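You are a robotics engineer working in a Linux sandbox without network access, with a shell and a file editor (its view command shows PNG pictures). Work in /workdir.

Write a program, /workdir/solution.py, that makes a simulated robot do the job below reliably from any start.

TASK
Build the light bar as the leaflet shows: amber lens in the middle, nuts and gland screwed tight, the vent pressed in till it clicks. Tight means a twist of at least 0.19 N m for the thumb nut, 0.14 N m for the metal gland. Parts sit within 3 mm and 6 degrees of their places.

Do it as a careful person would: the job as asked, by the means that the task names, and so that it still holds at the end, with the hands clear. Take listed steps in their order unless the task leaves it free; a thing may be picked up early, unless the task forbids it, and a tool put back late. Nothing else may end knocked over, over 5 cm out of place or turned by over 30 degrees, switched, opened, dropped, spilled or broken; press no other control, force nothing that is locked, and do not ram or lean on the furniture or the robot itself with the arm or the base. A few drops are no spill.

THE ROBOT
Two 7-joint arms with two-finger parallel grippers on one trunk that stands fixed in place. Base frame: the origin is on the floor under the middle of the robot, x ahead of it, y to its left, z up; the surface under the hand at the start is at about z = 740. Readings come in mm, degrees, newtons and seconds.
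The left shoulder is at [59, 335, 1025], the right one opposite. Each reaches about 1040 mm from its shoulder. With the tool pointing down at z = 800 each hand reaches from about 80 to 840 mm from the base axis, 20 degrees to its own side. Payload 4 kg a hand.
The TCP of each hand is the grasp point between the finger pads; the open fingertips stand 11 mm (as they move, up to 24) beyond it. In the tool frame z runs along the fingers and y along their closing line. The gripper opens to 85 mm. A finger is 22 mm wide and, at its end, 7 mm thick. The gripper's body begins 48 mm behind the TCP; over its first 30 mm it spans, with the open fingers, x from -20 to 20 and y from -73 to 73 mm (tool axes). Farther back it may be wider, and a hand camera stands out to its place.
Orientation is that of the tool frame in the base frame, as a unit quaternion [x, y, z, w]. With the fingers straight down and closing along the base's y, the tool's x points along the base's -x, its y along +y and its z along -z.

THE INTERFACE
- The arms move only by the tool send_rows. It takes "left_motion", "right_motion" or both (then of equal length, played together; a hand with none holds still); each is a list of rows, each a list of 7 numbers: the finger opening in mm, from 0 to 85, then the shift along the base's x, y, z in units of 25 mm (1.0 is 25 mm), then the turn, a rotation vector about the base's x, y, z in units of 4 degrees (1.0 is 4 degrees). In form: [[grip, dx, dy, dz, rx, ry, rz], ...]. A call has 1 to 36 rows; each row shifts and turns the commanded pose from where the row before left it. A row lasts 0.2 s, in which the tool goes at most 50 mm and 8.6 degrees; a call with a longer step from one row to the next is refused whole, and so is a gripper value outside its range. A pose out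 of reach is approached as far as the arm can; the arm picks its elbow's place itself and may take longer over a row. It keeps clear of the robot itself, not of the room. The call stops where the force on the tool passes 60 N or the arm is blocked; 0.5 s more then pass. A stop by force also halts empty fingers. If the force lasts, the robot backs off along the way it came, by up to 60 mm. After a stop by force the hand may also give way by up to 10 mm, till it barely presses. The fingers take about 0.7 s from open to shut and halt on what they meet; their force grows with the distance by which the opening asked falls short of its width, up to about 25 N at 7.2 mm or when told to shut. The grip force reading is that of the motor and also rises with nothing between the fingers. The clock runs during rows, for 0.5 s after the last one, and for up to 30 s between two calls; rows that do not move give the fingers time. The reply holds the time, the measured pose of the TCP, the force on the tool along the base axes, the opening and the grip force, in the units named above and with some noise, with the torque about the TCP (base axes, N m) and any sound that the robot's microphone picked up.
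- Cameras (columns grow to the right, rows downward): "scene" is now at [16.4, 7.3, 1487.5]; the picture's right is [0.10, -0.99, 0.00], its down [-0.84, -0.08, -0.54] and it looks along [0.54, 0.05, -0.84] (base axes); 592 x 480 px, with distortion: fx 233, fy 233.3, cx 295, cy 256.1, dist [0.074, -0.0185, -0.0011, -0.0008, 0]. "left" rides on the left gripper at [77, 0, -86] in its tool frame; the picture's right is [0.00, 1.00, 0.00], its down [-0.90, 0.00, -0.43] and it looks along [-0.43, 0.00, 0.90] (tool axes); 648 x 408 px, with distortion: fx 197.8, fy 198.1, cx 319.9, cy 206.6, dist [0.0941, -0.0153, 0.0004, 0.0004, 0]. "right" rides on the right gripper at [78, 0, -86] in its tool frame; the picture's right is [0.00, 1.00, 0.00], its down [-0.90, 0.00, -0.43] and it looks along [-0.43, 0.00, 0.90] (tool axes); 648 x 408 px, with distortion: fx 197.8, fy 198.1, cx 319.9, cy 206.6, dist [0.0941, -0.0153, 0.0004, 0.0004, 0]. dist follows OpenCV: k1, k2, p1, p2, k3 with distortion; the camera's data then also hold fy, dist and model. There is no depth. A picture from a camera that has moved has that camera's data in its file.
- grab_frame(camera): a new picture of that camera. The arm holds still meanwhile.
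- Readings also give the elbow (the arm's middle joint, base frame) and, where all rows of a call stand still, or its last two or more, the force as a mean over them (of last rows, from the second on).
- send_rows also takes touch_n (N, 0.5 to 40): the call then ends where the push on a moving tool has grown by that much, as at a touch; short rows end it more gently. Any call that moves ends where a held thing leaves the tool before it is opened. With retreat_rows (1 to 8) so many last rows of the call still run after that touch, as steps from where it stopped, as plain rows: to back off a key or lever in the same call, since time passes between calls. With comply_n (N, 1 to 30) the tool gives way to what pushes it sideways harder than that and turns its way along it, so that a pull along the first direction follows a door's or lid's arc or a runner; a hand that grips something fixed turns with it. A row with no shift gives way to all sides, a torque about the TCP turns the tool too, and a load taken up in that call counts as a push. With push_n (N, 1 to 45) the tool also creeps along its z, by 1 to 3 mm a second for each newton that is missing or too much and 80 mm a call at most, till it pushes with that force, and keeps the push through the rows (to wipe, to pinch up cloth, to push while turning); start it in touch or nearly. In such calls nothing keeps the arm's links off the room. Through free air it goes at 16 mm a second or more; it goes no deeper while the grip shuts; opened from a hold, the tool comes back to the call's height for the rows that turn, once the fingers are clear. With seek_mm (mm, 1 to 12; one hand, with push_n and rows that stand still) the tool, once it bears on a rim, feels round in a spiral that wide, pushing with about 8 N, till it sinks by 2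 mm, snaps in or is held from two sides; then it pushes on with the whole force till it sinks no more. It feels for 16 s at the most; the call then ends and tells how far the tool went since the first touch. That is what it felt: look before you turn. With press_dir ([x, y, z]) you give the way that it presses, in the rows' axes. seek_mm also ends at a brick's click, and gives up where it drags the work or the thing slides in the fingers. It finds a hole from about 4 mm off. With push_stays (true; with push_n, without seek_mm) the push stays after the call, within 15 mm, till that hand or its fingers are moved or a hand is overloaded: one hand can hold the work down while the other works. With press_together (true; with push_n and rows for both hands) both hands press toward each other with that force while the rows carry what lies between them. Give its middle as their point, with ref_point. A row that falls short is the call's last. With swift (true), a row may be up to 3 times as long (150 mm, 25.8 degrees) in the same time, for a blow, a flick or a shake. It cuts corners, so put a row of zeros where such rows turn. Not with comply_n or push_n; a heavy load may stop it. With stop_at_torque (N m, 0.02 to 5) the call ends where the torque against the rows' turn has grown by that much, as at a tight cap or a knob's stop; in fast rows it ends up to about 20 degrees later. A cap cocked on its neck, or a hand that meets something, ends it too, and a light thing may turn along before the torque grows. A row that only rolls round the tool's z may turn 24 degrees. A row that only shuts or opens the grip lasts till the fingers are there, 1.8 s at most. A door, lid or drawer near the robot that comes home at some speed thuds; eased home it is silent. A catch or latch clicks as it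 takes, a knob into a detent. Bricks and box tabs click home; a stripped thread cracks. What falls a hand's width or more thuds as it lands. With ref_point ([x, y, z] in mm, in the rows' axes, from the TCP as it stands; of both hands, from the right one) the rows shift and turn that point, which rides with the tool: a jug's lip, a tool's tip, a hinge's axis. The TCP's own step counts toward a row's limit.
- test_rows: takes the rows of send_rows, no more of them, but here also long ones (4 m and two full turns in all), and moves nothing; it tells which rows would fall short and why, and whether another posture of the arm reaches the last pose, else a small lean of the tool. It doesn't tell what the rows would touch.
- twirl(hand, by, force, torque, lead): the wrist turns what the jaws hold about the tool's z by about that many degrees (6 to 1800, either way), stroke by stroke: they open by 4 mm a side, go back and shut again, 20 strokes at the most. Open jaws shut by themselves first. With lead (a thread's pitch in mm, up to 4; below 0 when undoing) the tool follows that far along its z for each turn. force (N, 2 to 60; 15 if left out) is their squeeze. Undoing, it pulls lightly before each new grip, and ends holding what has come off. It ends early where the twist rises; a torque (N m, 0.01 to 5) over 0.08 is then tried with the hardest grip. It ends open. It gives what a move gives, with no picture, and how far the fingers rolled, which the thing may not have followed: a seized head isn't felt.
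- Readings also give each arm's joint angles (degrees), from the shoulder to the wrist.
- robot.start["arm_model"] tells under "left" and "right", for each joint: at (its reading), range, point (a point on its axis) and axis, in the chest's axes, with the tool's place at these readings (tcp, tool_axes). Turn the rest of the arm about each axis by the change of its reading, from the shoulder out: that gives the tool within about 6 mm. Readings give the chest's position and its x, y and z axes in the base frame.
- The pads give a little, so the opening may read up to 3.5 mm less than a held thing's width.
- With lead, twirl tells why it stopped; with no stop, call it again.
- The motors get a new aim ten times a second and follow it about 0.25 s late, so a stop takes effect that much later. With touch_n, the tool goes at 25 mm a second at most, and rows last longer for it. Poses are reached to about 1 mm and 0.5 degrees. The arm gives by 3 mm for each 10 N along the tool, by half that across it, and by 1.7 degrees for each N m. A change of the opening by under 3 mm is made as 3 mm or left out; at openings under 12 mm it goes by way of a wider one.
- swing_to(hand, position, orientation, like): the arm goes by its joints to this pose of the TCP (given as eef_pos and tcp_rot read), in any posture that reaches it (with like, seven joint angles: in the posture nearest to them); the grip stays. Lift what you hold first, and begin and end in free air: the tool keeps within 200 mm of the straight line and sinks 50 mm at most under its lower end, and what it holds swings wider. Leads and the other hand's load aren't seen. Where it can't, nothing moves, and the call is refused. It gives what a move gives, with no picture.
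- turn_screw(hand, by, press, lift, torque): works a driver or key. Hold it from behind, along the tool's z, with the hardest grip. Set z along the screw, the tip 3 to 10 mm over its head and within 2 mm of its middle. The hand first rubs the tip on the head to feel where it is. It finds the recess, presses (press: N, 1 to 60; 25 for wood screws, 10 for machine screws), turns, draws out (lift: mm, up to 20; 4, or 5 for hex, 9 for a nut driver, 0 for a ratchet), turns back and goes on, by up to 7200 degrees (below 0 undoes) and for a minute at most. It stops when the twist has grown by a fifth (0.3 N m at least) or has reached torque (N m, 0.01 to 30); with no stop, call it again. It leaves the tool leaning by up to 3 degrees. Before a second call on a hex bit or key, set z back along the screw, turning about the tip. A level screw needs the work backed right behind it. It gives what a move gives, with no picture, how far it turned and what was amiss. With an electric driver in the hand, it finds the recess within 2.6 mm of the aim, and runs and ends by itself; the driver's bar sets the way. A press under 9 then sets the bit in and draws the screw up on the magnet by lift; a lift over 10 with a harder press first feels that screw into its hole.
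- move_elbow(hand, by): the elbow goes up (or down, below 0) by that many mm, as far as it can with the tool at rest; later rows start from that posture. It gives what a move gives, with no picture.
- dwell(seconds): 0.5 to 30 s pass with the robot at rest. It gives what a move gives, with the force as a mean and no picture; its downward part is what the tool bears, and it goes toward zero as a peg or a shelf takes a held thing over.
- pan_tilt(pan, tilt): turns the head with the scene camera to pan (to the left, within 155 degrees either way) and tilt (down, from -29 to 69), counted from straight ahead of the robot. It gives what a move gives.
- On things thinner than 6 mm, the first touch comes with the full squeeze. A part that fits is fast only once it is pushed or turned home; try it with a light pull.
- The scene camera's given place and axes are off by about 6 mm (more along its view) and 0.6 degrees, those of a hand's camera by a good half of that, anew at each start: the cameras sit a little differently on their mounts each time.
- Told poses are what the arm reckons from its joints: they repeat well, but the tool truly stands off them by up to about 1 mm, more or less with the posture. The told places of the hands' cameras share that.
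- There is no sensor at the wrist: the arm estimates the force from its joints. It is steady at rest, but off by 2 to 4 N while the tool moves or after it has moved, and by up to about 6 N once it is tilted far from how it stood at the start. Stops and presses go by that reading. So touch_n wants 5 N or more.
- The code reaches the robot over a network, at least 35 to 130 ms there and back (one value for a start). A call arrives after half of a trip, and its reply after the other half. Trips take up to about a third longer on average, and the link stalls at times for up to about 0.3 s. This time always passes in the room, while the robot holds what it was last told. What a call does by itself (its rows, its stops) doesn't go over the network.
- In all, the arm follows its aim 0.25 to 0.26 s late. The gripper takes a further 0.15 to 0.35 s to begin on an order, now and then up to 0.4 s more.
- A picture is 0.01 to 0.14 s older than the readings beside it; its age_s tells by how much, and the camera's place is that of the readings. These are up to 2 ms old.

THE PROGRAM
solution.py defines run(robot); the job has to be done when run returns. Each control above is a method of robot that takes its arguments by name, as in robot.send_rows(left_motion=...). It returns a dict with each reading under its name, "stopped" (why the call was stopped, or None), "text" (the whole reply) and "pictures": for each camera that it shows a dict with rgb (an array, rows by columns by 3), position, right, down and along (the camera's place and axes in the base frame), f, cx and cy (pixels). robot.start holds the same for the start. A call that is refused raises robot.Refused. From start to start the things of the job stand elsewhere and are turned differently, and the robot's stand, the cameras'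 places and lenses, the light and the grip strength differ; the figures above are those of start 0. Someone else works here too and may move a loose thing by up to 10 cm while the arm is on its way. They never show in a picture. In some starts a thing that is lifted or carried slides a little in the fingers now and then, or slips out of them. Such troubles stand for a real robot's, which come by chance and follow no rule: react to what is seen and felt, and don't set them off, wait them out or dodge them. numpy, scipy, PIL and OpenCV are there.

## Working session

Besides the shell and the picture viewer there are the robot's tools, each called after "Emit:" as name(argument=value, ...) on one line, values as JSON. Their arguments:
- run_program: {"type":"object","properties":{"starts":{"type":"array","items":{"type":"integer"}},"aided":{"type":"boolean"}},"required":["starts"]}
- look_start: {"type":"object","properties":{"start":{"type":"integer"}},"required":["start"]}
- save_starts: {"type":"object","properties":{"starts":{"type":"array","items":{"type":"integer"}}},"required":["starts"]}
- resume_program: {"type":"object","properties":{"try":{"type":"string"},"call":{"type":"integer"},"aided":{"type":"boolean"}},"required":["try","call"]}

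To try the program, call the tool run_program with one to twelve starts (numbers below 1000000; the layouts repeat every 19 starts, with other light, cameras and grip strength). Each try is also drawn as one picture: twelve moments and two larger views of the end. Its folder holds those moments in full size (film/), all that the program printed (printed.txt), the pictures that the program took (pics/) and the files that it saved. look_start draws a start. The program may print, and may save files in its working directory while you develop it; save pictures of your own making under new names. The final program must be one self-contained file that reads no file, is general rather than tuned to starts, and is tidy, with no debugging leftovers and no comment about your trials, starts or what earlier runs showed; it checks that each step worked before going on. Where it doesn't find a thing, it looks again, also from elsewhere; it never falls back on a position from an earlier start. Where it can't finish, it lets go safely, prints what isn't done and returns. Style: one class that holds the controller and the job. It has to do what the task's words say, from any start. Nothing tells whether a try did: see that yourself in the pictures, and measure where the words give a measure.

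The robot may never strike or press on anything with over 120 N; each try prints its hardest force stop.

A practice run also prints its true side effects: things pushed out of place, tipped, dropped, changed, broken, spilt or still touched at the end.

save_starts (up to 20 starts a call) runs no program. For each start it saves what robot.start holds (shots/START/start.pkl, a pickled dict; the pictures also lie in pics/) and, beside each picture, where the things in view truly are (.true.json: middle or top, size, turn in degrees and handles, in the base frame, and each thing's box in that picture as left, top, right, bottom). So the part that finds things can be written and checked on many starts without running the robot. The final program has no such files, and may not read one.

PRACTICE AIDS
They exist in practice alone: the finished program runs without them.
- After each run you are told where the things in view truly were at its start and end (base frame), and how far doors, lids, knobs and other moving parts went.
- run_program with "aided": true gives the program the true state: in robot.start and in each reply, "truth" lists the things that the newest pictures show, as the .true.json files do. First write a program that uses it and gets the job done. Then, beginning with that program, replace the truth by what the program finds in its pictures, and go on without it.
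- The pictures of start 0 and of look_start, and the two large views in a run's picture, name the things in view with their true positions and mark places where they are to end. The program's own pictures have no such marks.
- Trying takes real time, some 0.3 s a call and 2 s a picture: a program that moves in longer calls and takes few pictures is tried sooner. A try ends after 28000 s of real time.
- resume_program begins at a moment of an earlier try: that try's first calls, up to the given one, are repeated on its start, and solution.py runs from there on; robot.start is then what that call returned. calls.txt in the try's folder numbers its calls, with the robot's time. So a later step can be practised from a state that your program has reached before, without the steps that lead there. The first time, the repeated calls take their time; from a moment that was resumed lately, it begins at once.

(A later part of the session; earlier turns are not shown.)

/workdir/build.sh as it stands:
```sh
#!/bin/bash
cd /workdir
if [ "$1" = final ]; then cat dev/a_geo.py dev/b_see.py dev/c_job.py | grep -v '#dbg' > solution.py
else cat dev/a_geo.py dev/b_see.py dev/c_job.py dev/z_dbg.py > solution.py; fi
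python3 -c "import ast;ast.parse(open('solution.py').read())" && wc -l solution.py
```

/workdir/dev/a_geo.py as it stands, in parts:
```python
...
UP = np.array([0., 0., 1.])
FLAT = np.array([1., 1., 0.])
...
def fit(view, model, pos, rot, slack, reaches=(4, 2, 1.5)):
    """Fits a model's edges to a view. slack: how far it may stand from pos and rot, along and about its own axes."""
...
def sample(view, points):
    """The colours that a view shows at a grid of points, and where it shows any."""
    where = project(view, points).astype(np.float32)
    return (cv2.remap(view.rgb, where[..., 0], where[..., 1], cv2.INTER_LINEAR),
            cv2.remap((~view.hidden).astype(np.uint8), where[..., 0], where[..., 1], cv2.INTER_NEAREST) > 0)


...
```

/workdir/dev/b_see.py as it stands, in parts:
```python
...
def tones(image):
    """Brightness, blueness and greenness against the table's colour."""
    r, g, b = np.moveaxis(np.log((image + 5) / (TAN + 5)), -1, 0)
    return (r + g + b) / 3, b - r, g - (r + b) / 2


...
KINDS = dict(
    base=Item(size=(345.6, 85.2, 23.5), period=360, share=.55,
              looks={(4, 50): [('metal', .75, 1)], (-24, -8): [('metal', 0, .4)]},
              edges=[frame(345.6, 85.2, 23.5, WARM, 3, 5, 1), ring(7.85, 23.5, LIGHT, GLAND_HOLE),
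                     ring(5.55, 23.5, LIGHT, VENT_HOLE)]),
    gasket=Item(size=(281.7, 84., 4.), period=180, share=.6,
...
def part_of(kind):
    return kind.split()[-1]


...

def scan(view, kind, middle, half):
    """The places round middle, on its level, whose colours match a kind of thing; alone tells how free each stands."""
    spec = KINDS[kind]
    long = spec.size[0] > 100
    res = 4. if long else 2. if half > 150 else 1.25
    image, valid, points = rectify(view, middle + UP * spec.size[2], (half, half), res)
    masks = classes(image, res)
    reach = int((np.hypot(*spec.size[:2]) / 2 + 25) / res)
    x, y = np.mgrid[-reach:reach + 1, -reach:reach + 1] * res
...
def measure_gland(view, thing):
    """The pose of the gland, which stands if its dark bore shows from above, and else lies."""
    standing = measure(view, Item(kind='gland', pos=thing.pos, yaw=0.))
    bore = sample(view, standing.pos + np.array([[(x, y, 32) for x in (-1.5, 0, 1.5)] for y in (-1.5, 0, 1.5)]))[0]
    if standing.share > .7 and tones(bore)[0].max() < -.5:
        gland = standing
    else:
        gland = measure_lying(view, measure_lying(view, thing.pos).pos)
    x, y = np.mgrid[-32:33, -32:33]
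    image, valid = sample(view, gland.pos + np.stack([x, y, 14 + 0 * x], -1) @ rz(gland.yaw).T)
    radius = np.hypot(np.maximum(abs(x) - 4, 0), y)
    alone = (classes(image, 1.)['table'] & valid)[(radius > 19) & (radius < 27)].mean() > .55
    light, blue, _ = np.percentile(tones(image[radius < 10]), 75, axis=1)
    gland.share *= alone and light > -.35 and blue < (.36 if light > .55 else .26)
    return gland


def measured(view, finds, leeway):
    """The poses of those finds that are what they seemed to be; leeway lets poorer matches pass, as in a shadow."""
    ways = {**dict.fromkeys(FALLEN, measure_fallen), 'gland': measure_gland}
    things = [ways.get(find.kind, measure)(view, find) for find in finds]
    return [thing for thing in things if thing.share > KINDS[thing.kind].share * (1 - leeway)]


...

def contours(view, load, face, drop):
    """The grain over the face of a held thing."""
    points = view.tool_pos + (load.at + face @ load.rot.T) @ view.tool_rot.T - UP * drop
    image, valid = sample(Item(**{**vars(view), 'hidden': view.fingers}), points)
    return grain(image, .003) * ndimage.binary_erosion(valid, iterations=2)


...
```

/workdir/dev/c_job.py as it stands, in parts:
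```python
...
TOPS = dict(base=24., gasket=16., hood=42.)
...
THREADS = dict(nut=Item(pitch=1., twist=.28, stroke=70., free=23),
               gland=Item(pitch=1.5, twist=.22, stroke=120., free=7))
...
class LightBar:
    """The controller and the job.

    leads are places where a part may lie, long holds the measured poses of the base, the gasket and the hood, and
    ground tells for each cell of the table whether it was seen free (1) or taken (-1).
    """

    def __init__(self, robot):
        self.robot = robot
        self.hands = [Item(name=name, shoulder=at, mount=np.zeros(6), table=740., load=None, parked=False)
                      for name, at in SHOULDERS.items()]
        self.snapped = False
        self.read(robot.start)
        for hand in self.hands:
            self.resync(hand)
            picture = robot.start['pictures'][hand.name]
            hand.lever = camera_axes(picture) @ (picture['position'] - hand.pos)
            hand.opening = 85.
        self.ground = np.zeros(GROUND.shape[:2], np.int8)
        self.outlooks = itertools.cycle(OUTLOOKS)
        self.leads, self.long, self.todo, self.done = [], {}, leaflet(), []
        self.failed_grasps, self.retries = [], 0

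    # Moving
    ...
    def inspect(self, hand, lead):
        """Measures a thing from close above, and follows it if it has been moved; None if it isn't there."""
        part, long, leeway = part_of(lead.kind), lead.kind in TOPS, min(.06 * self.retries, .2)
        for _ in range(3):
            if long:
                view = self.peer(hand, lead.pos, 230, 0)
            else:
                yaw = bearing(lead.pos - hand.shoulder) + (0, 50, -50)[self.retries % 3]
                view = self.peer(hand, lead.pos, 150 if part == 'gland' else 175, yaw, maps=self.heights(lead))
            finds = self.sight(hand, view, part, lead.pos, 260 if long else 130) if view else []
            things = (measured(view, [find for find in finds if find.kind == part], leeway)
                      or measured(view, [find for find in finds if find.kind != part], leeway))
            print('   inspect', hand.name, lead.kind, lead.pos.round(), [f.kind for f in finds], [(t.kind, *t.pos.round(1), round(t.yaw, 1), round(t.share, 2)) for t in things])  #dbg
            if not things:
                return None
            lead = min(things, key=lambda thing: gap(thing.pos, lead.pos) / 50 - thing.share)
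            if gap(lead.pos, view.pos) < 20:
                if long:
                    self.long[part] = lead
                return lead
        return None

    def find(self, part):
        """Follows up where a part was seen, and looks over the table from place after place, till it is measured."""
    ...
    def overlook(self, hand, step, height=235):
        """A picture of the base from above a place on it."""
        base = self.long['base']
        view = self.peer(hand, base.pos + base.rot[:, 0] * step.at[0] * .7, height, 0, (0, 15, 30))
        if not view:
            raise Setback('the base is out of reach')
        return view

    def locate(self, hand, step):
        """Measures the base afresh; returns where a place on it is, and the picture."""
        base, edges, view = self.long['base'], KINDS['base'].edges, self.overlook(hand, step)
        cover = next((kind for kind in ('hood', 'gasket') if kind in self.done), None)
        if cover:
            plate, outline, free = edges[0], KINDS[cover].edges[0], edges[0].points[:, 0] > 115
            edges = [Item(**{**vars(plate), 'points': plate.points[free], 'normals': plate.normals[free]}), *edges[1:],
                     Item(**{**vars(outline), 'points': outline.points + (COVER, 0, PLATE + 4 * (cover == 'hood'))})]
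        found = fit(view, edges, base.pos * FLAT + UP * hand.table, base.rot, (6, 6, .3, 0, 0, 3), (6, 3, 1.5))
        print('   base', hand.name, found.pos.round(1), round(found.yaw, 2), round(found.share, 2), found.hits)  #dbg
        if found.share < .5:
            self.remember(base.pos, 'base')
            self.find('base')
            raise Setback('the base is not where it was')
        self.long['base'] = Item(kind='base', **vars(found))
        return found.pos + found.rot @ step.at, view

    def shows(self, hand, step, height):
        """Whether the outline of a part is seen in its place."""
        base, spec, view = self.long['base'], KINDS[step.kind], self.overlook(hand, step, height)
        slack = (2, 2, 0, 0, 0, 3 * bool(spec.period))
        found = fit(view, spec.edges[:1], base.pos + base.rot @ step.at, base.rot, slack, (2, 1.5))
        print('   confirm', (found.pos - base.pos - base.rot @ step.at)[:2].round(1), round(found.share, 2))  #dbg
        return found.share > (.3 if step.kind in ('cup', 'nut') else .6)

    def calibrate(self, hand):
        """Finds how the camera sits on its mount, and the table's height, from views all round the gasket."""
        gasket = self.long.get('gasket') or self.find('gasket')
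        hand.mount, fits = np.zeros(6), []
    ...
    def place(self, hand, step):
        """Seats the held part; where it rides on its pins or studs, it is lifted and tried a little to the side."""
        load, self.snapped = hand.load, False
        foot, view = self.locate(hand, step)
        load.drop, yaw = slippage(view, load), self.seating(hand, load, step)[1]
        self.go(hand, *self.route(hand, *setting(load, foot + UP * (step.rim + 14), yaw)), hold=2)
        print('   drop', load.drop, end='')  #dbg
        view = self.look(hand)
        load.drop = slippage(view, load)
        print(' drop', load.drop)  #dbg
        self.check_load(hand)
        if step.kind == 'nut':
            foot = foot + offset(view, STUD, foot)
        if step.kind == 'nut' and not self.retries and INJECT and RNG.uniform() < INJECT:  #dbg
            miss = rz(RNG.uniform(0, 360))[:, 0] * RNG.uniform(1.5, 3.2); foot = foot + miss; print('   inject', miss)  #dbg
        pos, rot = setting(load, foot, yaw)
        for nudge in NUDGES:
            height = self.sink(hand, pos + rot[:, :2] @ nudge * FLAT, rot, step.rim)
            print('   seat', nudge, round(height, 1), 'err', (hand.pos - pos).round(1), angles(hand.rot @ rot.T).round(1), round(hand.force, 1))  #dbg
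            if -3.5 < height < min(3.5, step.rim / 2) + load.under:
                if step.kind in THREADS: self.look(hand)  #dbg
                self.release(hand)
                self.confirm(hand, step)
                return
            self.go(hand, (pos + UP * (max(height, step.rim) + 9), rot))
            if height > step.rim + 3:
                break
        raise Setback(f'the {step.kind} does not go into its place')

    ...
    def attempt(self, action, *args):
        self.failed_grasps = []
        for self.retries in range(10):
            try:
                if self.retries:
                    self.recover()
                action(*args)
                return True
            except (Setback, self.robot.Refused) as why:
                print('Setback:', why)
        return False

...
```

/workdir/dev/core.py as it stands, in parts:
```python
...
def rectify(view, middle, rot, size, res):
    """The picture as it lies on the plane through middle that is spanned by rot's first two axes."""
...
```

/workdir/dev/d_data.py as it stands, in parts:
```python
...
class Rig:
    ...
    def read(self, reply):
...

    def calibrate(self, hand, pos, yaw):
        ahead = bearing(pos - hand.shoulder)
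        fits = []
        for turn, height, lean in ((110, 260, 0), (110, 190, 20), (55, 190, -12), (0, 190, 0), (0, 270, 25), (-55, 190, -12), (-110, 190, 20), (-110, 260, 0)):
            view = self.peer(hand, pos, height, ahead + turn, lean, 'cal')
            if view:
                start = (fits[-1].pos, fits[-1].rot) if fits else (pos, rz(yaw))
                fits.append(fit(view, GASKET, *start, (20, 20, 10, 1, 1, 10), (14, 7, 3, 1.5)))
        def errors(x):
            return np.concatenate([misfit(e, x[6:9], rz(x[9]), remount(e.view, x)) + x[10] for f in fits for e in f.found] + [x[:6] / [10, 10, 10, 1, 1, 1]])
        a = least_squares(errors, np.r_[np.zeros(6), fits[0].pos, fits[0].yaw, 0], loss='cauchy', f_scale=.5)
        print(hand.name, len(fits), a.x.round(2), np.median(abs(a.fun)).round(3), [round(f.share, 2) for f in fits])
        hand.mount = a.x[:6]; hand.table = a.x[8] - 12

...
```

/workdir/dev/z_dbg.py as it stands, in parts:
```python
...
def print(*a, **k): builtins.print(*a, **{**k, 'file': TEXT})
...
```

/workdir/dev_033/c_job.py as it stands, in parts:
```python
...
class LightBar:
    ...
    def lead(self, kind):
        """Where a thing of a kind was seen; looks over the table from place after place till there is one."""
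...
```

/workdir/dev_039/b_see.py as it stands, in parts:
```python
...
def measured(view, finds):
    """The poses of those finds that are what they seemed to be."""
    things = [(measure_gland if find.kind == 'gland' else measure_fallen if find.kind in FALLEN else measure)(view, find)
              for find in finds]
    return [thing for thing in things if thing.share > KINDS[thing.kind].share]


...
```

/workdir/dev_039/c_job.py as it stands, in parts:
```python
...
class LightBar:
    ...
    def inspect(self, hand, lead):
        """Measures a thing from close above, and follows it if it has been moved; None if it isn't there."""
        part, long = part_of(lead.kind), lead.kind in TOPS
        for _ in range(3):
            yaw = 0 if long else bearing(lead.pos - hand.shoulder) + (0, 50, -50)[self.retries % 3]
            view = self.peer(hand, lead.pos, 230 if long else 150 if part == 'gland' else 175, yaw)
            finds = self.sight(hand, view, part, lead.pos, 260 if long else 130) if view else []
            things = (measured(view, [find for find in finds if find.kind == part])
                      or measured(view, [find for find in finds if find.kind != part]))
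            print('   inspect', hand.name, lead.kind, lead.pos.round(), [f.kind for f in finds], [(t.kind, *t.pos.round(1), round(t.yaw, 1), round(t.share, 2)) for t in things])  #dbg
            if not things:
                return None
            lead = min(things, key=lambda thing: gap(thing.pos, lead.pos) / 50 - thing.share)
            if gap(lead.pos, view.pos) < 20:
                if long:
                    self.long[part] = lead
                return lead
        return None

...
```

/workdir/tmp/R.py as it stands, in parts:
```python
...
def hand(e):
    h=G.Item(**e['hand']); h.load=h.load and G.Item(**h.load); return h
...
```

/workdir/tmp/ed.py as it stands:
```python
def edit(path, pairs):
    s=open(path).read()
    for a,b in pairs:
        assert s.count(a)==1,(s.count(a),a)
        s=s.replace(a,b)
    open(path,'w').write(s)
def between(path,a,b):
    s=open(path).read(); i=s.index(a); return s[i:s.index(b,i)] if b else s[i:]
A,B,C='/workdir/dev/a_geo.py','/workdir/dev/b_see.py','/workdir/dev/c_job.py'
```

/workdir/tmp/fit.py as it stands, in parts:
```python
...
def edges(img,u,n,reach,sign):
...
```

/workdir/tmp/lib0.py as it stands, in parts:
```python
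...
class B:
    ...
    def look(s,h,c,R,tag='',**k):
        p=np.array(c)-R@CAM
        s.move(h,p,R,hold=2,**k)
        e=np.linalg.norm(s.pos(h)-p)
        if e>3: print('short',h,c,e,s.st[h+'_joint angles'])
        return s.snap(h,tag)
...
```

```bash
cd /workdir/tmp && cat > e1.py <<'E'
from ed import *
edit(B,[('''def contours(view, load, face, drop):''','''def brightest(view, spot, half):
    """The greatest brightness that a view shows on a level square round a spot."""
    return tones(rectify(view, spot, (half, half), half / 3)[0])[0].max()


def contours(view, load, face, drop):'''),
('''    bore = sample(view, standing.pos + np.array([[(x, y, 32) for x in (-1.5, 0, 1.5)] for y in (-1.5, 0, 1.5)]))[0]
    if standing.share > .7 and tones(bore)[0].max() < -.5:
''','''    if standing.share > .7 and brightest(view, standing.pos + UP * 32, 1.5) < -.5:
''')])
s=open(B).read(); blk=between(B,'def brightest(','def contours('); s=s.replace(blk,''); s=s.replace('def scan(view, kind',blk+'def scan(view, kind'); open(B,'w').write(s)
edit(C,[('''        part, long, leeway = part_of(lead.kind), lead.kind in TOPS, min(.06 * self.retries, .2)
''','''        part, long = part_of(lead.kind), lead.kind in TOPS
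'''),
('if find.kind == part], leeway)','if find.kind == part], self.leeway)'),('if find.kind != part], leeway))','if find.kind != part], self.leeway))'),
('''        self.failed_grasps, self.retries = [], 0
''','''        self.failed_grasps, self.retries, self.leeway = [], 0, 0.
'''),
('''        for self.retries in range(10):
''','''        for self.retries in range(10):
            self.leeway = min(.06 * self.retries, .2)
'''),
('''        found = fit(view, edges, base.pos * FLAT + UP * hand.table, base.rot, (6, 6, .3, 0, 0, 3), (6, 3, 1.5))
''','''        starts = (base.pos * FLAT + UP * hand.table + shift * base.rot[:, 0] for shift in (0, 10, -10, 20, -20))
        fits = (fit(view, edges, start, base.rot, (6, 6, .3, 0, 0, 3), (6, 3, 1.5)) for start in starts)
        found = next(fits)
        if found.share < .75:
            found = max(found, *fits, key=lambda each: each.share)
'''),
(between(C,'    def shows(','    def calibrate('),'''    def shows(self, hand, step, height):
        """Whether the outline of a part is seen in its place; a nut also has to hide its bright stud."""
        base, spec, view = self.long['base'], KINDS[step.kind], self.overlook(hand, step, height)
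        foot, slack = base.pos + base.rot @ step.at, (2, 2, 0, 0, 0, 3 * bool(spec.period))
        found = fit(view, spec.edges[:1], foot, base.rot, slack, (2, 1.5))
        print('   confirm', (found.pos - foot)[:2].round(1), round(found.share, 2))  #dbg
        if step.kind == 'nut':
            return found.share > .45 - self.leeway and brightest(view, foot, 3) < -.15
        return found.share > (.3 if step.kind == 'cup' else .6)

'''),
('''    ground tells for each cell of the table whether it was seen free (1) or taken (-1).
''','''    ground tells for each cell of the table whether it was seen free (1) or taken (-1). leeway grows with the setbacks
    of a step and lets poorer matches in the pictures pass.
'''),
('''                if step.kind in THREADS: self.look(hand)  #dbg
''',''),
])
edit(B,[('''"""The poses of those finds that are what they seemed to be; leeway lets poorer matches pass, as in a shadow."""''','''"""The poses of those finds that are what they seemed to be."""''')])
E
python3 e1.py; cd ..; grep -n -B8 -A8 -m1 "base .* 0.3[345] " runs/040_start44/dev.txt | tr -s ' ' | cut -c1-170; grep -n -A12 "def brightest" dev/b_see.py
```

```text
121- [105 inspect] inspect right gasket [504. -93. 752.] ['gasket'] [('gasket', 504.5, -92.4, 752.4, 92.3, 1.0)]
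122- grasp right 92 z [ 0. 0. -1.] True 2.1
123- [106 take:hover] hover [-0.2 -0.8 -0.1] -0.0 1.0
124- took gasket err [-0. 0.2 0. ] width 84.0
125- [107 take:held] [108 locate] base right [637.2 -51.7 740.7] -89.4 0.89 76
126- drop 0.0 [109 place] drop 0.0
127-Setback: LET GO
128- [110 shows] confirm [0.2 0.1] 1.0
129: [111 locate] base right [637.7 -52.1 740.5] -89.59 0.33 68
130- [112 inspect] inspect right base [637. -52. 741.] [] []
131- [113 inspect] inspect left base [934. 112. 740.] [] []
132- [114 survey] [115 survey] [116 survey] [117 inspect] inspect left base [363. 114. 740.] ['base', 'base'] []
133- [118 inspect] inspect left base [363. 437. 740.] [] []
134- [119 inspect] inspect right base [ 360. -157. 740.] [] []
135- [120 inspect] inspect right base [ 366. -444. 740.] ['base'] []
136- [121 inspect] inspect right base [ 377. -487. 740.] ['base'] []
137- [122 inspect] inspect left base [363. 300. 740.] ['base'] []
137:def brightest(view, spot, half):
138-    """The greatest brightness that a view shows on a level square round a spot."""
139-    return tones(rectify(view, spot, (half, half), half / 3)[0])[0].max()
140-
141-
142-def scan(view, kind, middle, half):
143-    """The places round middle, on its level, whose colours match a kind of thing; alone tells how free each stands."""
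144-    spec = KINDS[kind]
145-    long = spec.size[0] > 100
146-    res = 4. if long else 2. if half > 150 else 1.25
147-    image, valid, points = rectify(view, middle + UP * spec.size[2], (half, half), res)
148-    masks = classes(image, res)
149-    reach = int((np.hypot(*spec.size[:2]) / 2 + 25) / res)
```

```bash
cd /workdir && tail -42 runs/051_start2/dev.txt | tr -s ' ' | sed "s/\('[a-z ]*nut', \)\{2,\}/.. /g" | cut -c1-200; awk '/STEP nut .-156.05 +28/{on=1} on' runs/050_start100/dev.txt | tr -s ' ' | sed "s/\('[a-z ]*nut', \)\{2,\}/.. /g" | grep -v "\] \[\]$" | cut -c1-200 | head -50
```

```text
 [78 inspect] inspect left nut [670. 38. 739.] [] []
 [79 inspect] inspect right nut [ 421. -191. 740.] [.. 'upturned nut'] []
 [80 inspect] inspect right nut [ 656. -158. 740.] [] []
 [81 inspect] inspect right nut [ 636. -195. 740.] [] []
 [82 inspect] inspect right nut [392. -71. 739.] [.. 'upturned nut'] []
 [83 inspect] inspect right nut [656. -56. 740.] [] []
 [84 inspect] inspect left nut [664. 121. 739.] ['lying nut'] []
 [85 inspect] inspect left nut [379. 71. 739.] ['lying nut'] []
 [86 inspect] inspect right nut [450. -78. 740.] [.. 'upturned nut'] []
 [87 inspect] inspect left nut [765. 171. 740.] ['lying nut'] []
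 [88 inspect] inspect left nut [762. 142. 739.] ['lying nut'] []
 [89 survey] [90 survey] [91 survey] [92 survey] [93 inspect] inspect right nut [426. -76. 739.] [.. 'upturned nut'] []
 [94 inspect] inspect left nut [545. 80. 739.] ['lying nut', 'upturned nut'] [('lying nut', 540.6, 82.8, 739.2, 150.0, 0.81)]
 grasp left -30 z [-0.22 0.13 -0.97] False 139.0
 stop at [555.4 74.1 808.5] 1177 38.0
Setback: the left hand was stopped: stopped in row 1 (left hand): the force on the tool changed by as much as was asked; the commanded pose now lies on the row's line, as far along as the tool got
 [95 inspect] inspect left nut [541. 83. 739.] ['lying nut', 'upturned nut'] [('lying nut', 540.7, 82.8, 739.2, 150.0, 0.9)]
 grasp right 150 z [ 0.43 -0.25 -0.87] True 129.1
 [96 inspect] inspect right lying nut [541. 83. 739.] [.. 'upturned nut'] [('lying nut', 540.5, 83.1, 740.0, 150.0, 0.89)]
 grasp right 150 z [ 0.43 -0.25 -0.87] True 127.2
 stop at [523.1 94.6 788. ] 1201 38.0
Setback: the right hand was stopped: stopped in row 1 (right hand): the force on the tool changed by as much as was asked; the commanded pose now lies on the row's line, as far along as the tool got
 [97 inspect] inspect left nut [540. 83. 740.] ['lying nut', 'upturned nut'] [('lying nut', 540.5, 82.8, 739.2, 150.0, 0.92)]
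 grasp right -30 z [ 0. 0. -1.] False 134.2
 [98 inspect] inspect right lying nut [540. 83. 739.] ['lying nut', 'upturned nut'] [('lying nut', 540.2, 83.6, 740.0, 150.0, 0.77)]
 grasp right -30 z [ 0. 0. -1.] False 133.7
 short [540.4 82.5 814.5] [540.17 83.65 802.42] [35.8, 57.2, -11.5, 58.2, 10.8, 65.8, -77.0]
Setback: the right hand fell short
Traceback (most recent call last):
 File "solution.py", line 1250, in run
 job.run()
 ~~~~~~~^^
 File "solution.py", line 1204, in run
 going = self.attempt(self.build, self.todo[0])
 File "solution.py", line 1192, in attempt
 self.recover()
 ~~~~~~~~~~~~^^
 File "solution.py", line 1262, in recover
 if self.retries > 2: raise RuntimeError('enough')
 ^^^^^^^^^^^^^^^^^^^^^^^^^^^^
RuntimeError: enough

STEP nut [-156.05 28. ] 1130
 [116 survey] [117 survey] [118 survey] [119 survey] unflip right [-167.5, -25.2, -110.3, 99.3, -25.0, 73.0, 62.6]
 unflipped [ 379.6 -539.6 999.9] [-33.5, 12.9, 0.0, 100.6, -0.1, 66.5, 33.5]
 [123 survey] unflip right [11.5, 18.2, 59.2, 102.1, -16.6, 69.2, 52.4]
 unflipped [ 379.7 -540. 1000. ] [-32.4, 13.0, 1.6, 100.4, -0.6, 66.7, 34.1]
 [125 survey]Setback: no nut in sight
 [132 inspect] inspect left nut [590. 258. 740.] [.. 'upturned nut'] [('lying nut', 590.0, 259.8, 740.2, 85.0, 0.77)]
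 grasp left 85 z [ 0.02 0.26 -0.97] False 117.7
 stop at [593.6 249.1 780.3] 1529 37.7
Setback: the left hand was stopped: stopped in row 2 (left hand): the force on the tool changed by as much as was asked; the commanded pose now lies on the row's line, as far along as the tool got
 [133 inspect] inspect left nut [590. 260. 740.] [.. 'upturned nut'] [('lying nut', 589.8, 260.8, 740.2, 85.0, 0.9)]
 grasp left 85 z [ 0.02 0.26 -0.97] False 114.2
 stop at [593.4 252. 779.9] 1545 38.4
Setback: the left hand was stopped: stopped in row 2 (left hand): the force on the tool changed by as much as was asked; the commanded pose now lies on the row's line, as far along as the tool got
 [134 inspect] inspect left nut [590. 261. 740.] [.. 'upturned nut'] [('lying nut', 590.2, 260.4, 740.2, 85.0, 0.75)]
 grasp right 85 z [ 0.04 0.5 -0.87] False 118.8
 [135 inspect] inspect right lying nut [590. 260. 740.] ['lying nut', 'upturned nut'] [('lying nut', 588.6, 259.2, 739.3, 85.0, 0.85)]
 grasp right 85 z [ 0.04 0.5 -0.87] False 92.8
 stop at [591.3 246.8 778.3] 1568 38.4
Setback: the right hand was stopped: stopped in row 2 (right hand): the force on the tool changed by as much as was asked; the commanded pose now lies on the row's line, as far along as the tool got
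 [136 inspect] inspect left nut [589. 259. 739.] [.. 'upturned nut'] [('lying nut', 590.1, 259.8, 740.2, 85.0, 0.8), ('lying nut', 551.4, 267.7, 740.2, 145.0, 0.63)]
 grasp left -95 z [ 0. 0. -1.] False 115.4
 stop at [593.7 257. 779.6] 1589 37.9
Setback: the left hand was stopped: stopped in row 2 (left hand): the force on the tool changed by as much as was asked; the commanded pose now lies on the row's line, as far along as the tool got
 [137 inspect] inspect left nut [590. 260. 740.] ['lying nut', 'upturned nut'] [('lying nut', 590.4, 260.7, 740.2, 85.0, 0.93)]
 grasp left 85 z [-0.02 -0.26 -0.97] False 80.4
 took lying nut err [ 1. -0.9 -0.5] width 23.9
 [138 take:held] [139 set_aside] aside [488. 568. 740.] 30.0 30
 set down at [0.4 0.2 0.2]
 [140 inspect] inspect left lying nut [488. 568. 740.] ['lying nut'] [('lying nut', 487.9, 568.0, 740.2, 30.0, 1.08)]
 grasp left 30 z [-0.43 -0.25 -0.87] True 9.0
 took lying nut err [ 0. 0.2 -0.3] width 23.9
 [141 take:held] [142 set_aside] aside [560. 616. 740.] 120.0 120
 set down at [ 0.3 -0.1 0.1]
 [143 inspect] inspect left nut [560. 616. 740.] ['nut', 'lying nut'] [('nut', 560.1, 615.7, 740.2, 0.0, 1.0)]
 grasp left 30 z [ 0. 0. -1.] True 1.4
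 [144 take:hover] hover [ 0.4 0.3 -0. ] -0.0 1.0
 took nut err [ 0.6 0.2 -0.1] width 23.9
 [145 take:held] [146 locate] base left [613.2 23.1 740.4] -92.11 0.86 202
 drop 0.0 [147 place] drop 0.0
 seat (0, 0) -0.3 err [ 0.2 0.2 -0.3] [0. 0. 0.2] 7.8
 [148 place] [149 shows] confirm [0.2 0.3] 0.73
 [150 locate] base left [613.7 23.8 740.5] -92.17 0.84 196
 twirl 1843 [-0.3 0.4 0.1] 36.0 ['fingers rolled: 70.0', 'strokes: 2']
 twirl 1853 [-0.1 0.3 -0.3] 36.0 ['fingers rolled: 70.0', 'strokes: 2']
 twirl 1869 [-0.1 0.6 0.2] 37.2 ['fingers rolled: 21.0', 'strokes: 2', 'stopped: the twist at the wrist rose to the torque asked for']
 twirl 1884 [-0.2 0.6 -0.1] 36.8 ['fingers rolled: 8.0', 'strokes: 2', 'stopped: the twist at the wrist rose to the torque asked for']
STEP gland [146.7 20.1] 1884
 [151 inspect] inspect right gland [ 456. -318. 739.] ['gland', 'gland'] [('lying gland', 466.0, -332.0, 739.3, 128.0, 1.2), ('lying gland', 465.6, -332.4, 739.3, 124.0, 1.2)]
 grasp right 124 z [ 0.28 -0.41 -0.87] True 13.2
```

```bash
cd /workdir && ./build.sh final && diff tmp/final_045.py solution.py; awk 'length>120' solution.py; cp solution.py tmp/final_052.py
```

```text
1199 solution.py
311a312,314
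> # The top of a held nut, and the tip and the root of a stud from where the nut's foot comes to rest on it.
> NUT_TOP = [ring(12.3, 18.6, LIGHT, wall=1)]
> STUD = [ring(3., -.5, -LIGHT, wall=1), ring(3., -5.2, -LIGHT, wall=-1)]
332a336,340
> def brightest(view, spot, half):
>     """The greatest brightness that a view shows on a level square round a spot."""
>     return tones(rectify(view, spot, (half, half), half / 3)[0])[0].max()
> 
> 
429,430c437
<     bore = sample(view, standing.pos + np.array([[(x, y, 32) for x in (-1.5, 0, 1.5)] for y in (-1.5, 0, 1.5)]))[0]
<     if standing.share > .7 and tones(bore)[0].max() < -.5:
---
>     if standing.share > .7 and brightest(view, standing.pos + UP * 32, 1.5) < -.5:
439c446
<     gland.share *= alone and light > -.35 and blue < .26
---
>     gland.share *= alone and light > -.35 and blue < (.36 if light > .55 else .26)
443c450
< def measured(view, finds):
---
> def measured(view, finds, leeway):
447c454,460
<     return [thing for thing in things if thing.share > KINDS[thing.kind].share]
---
>     return [thing for thing in things if thing.share > KINDS[thing.kind].share * (1 - leeway)]
> 
> 
> def offset(view, edges, pos):
>     """How far round edges next to the fingers lie from where they are expected; zero if they don't show."""
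>     found = fit(Item(**{**vars(view), 'hidden': view.fingers}), edges, pos, np.eye(3), (2, 2, 0, 0, 0, 0))
>     return (found.pos - pos) * (found.share > .55)
586c599,600
<     ground tells for each cell of the table whether it was seen free (1) or taken (-1).
---
>     ground tells for each cell of the table whether it was seen free (1) or taken (-1). leeway grows with the setbacks
>     of a step and lets poorer matches in the pictures pass.
603c617
<         self.failed_grasps, self.retries = [], 0
---
>         self.failed_grasps, self.retries, self.leeway = [], 0, 0.
812,813c826,827
<             things = (measured(view, [find for find in finds if find.kind == part])
<                       or measured(view, [find for find in finds if find.kind != part]))
---
>             things = (measured(view, [find for find in finds if find.kind == part], self.leeway)
>                       or measured(view, [find for find in finds if find.kind != part], self.leeway))
853c867,871
<         found = fit(view, edges, base.pos * FLAT + UP * hand.table, base.rot, (6, 6, .3, 0, 0, 3), (6, 3, 1.5))
---
>         starts = (base.pos * FLAT + UP * hand.table + shift * base.rot[:, 0] for shift in (0, 10, -10, 20, -20))
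>         fits = (fit(view, edges, start, base.rot, (6, 6, .3, 0, 0, 3), (6, 3, 1.5)) for start in starts)
>         found = next(fits)
>         if found.share < .75:
>             found = max(found, *fits, key=lambda each: each.share)
862c880
<         """Whether the outline of a part is seen in its place."""
---
>         """Whether the outline of a part is seen in its place; a nut also has to hide its bright stud."""
864,866c882,886
<         slack = (2, 2, 0, 0, 0, 3 * bool(spec.period))
<         found = fit(view, spec.edges[:1], base.pos + base.rot @ step.at, base.rot, slack, (2, 1.5))
<         return found.share > (.3 if step.kind in ('cup', 'nut') else .6)
---
>         foot, slack = base.pos + base.rot @ step.at, (2, 2, 0, 0, 0, 3 * bool(spec.period))
>         found = fit(view, spec.edges[:1], foot, base.rot, slack, (2, 1.5))
>         if step.kind == 'nut':
>             return found.share > .45 - self.leeway and brightest(view, foot, 3) < -.15
>         return found.share > (.3 if step.kind == 'cup' else .6)
984a1005,1006
>         if thing.kind == 'nut':
>             load.at += hand.rot.T @ offset(load.view, NUT_TOP, hand.pos + hand.rot @ load.at)
1045c1067,1068
<         load.drop = slippage(self.look(hand), load)
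---
>         view = self.look(hand)
>         load.drop = slippage(view, load)
1046a1070,1071
>         if step.kind == 'nut':
>             foot = foot + offset(view, STUD, foot)
1149a1175
>             self.leeway = min(.06 * self.retries, .2)
```

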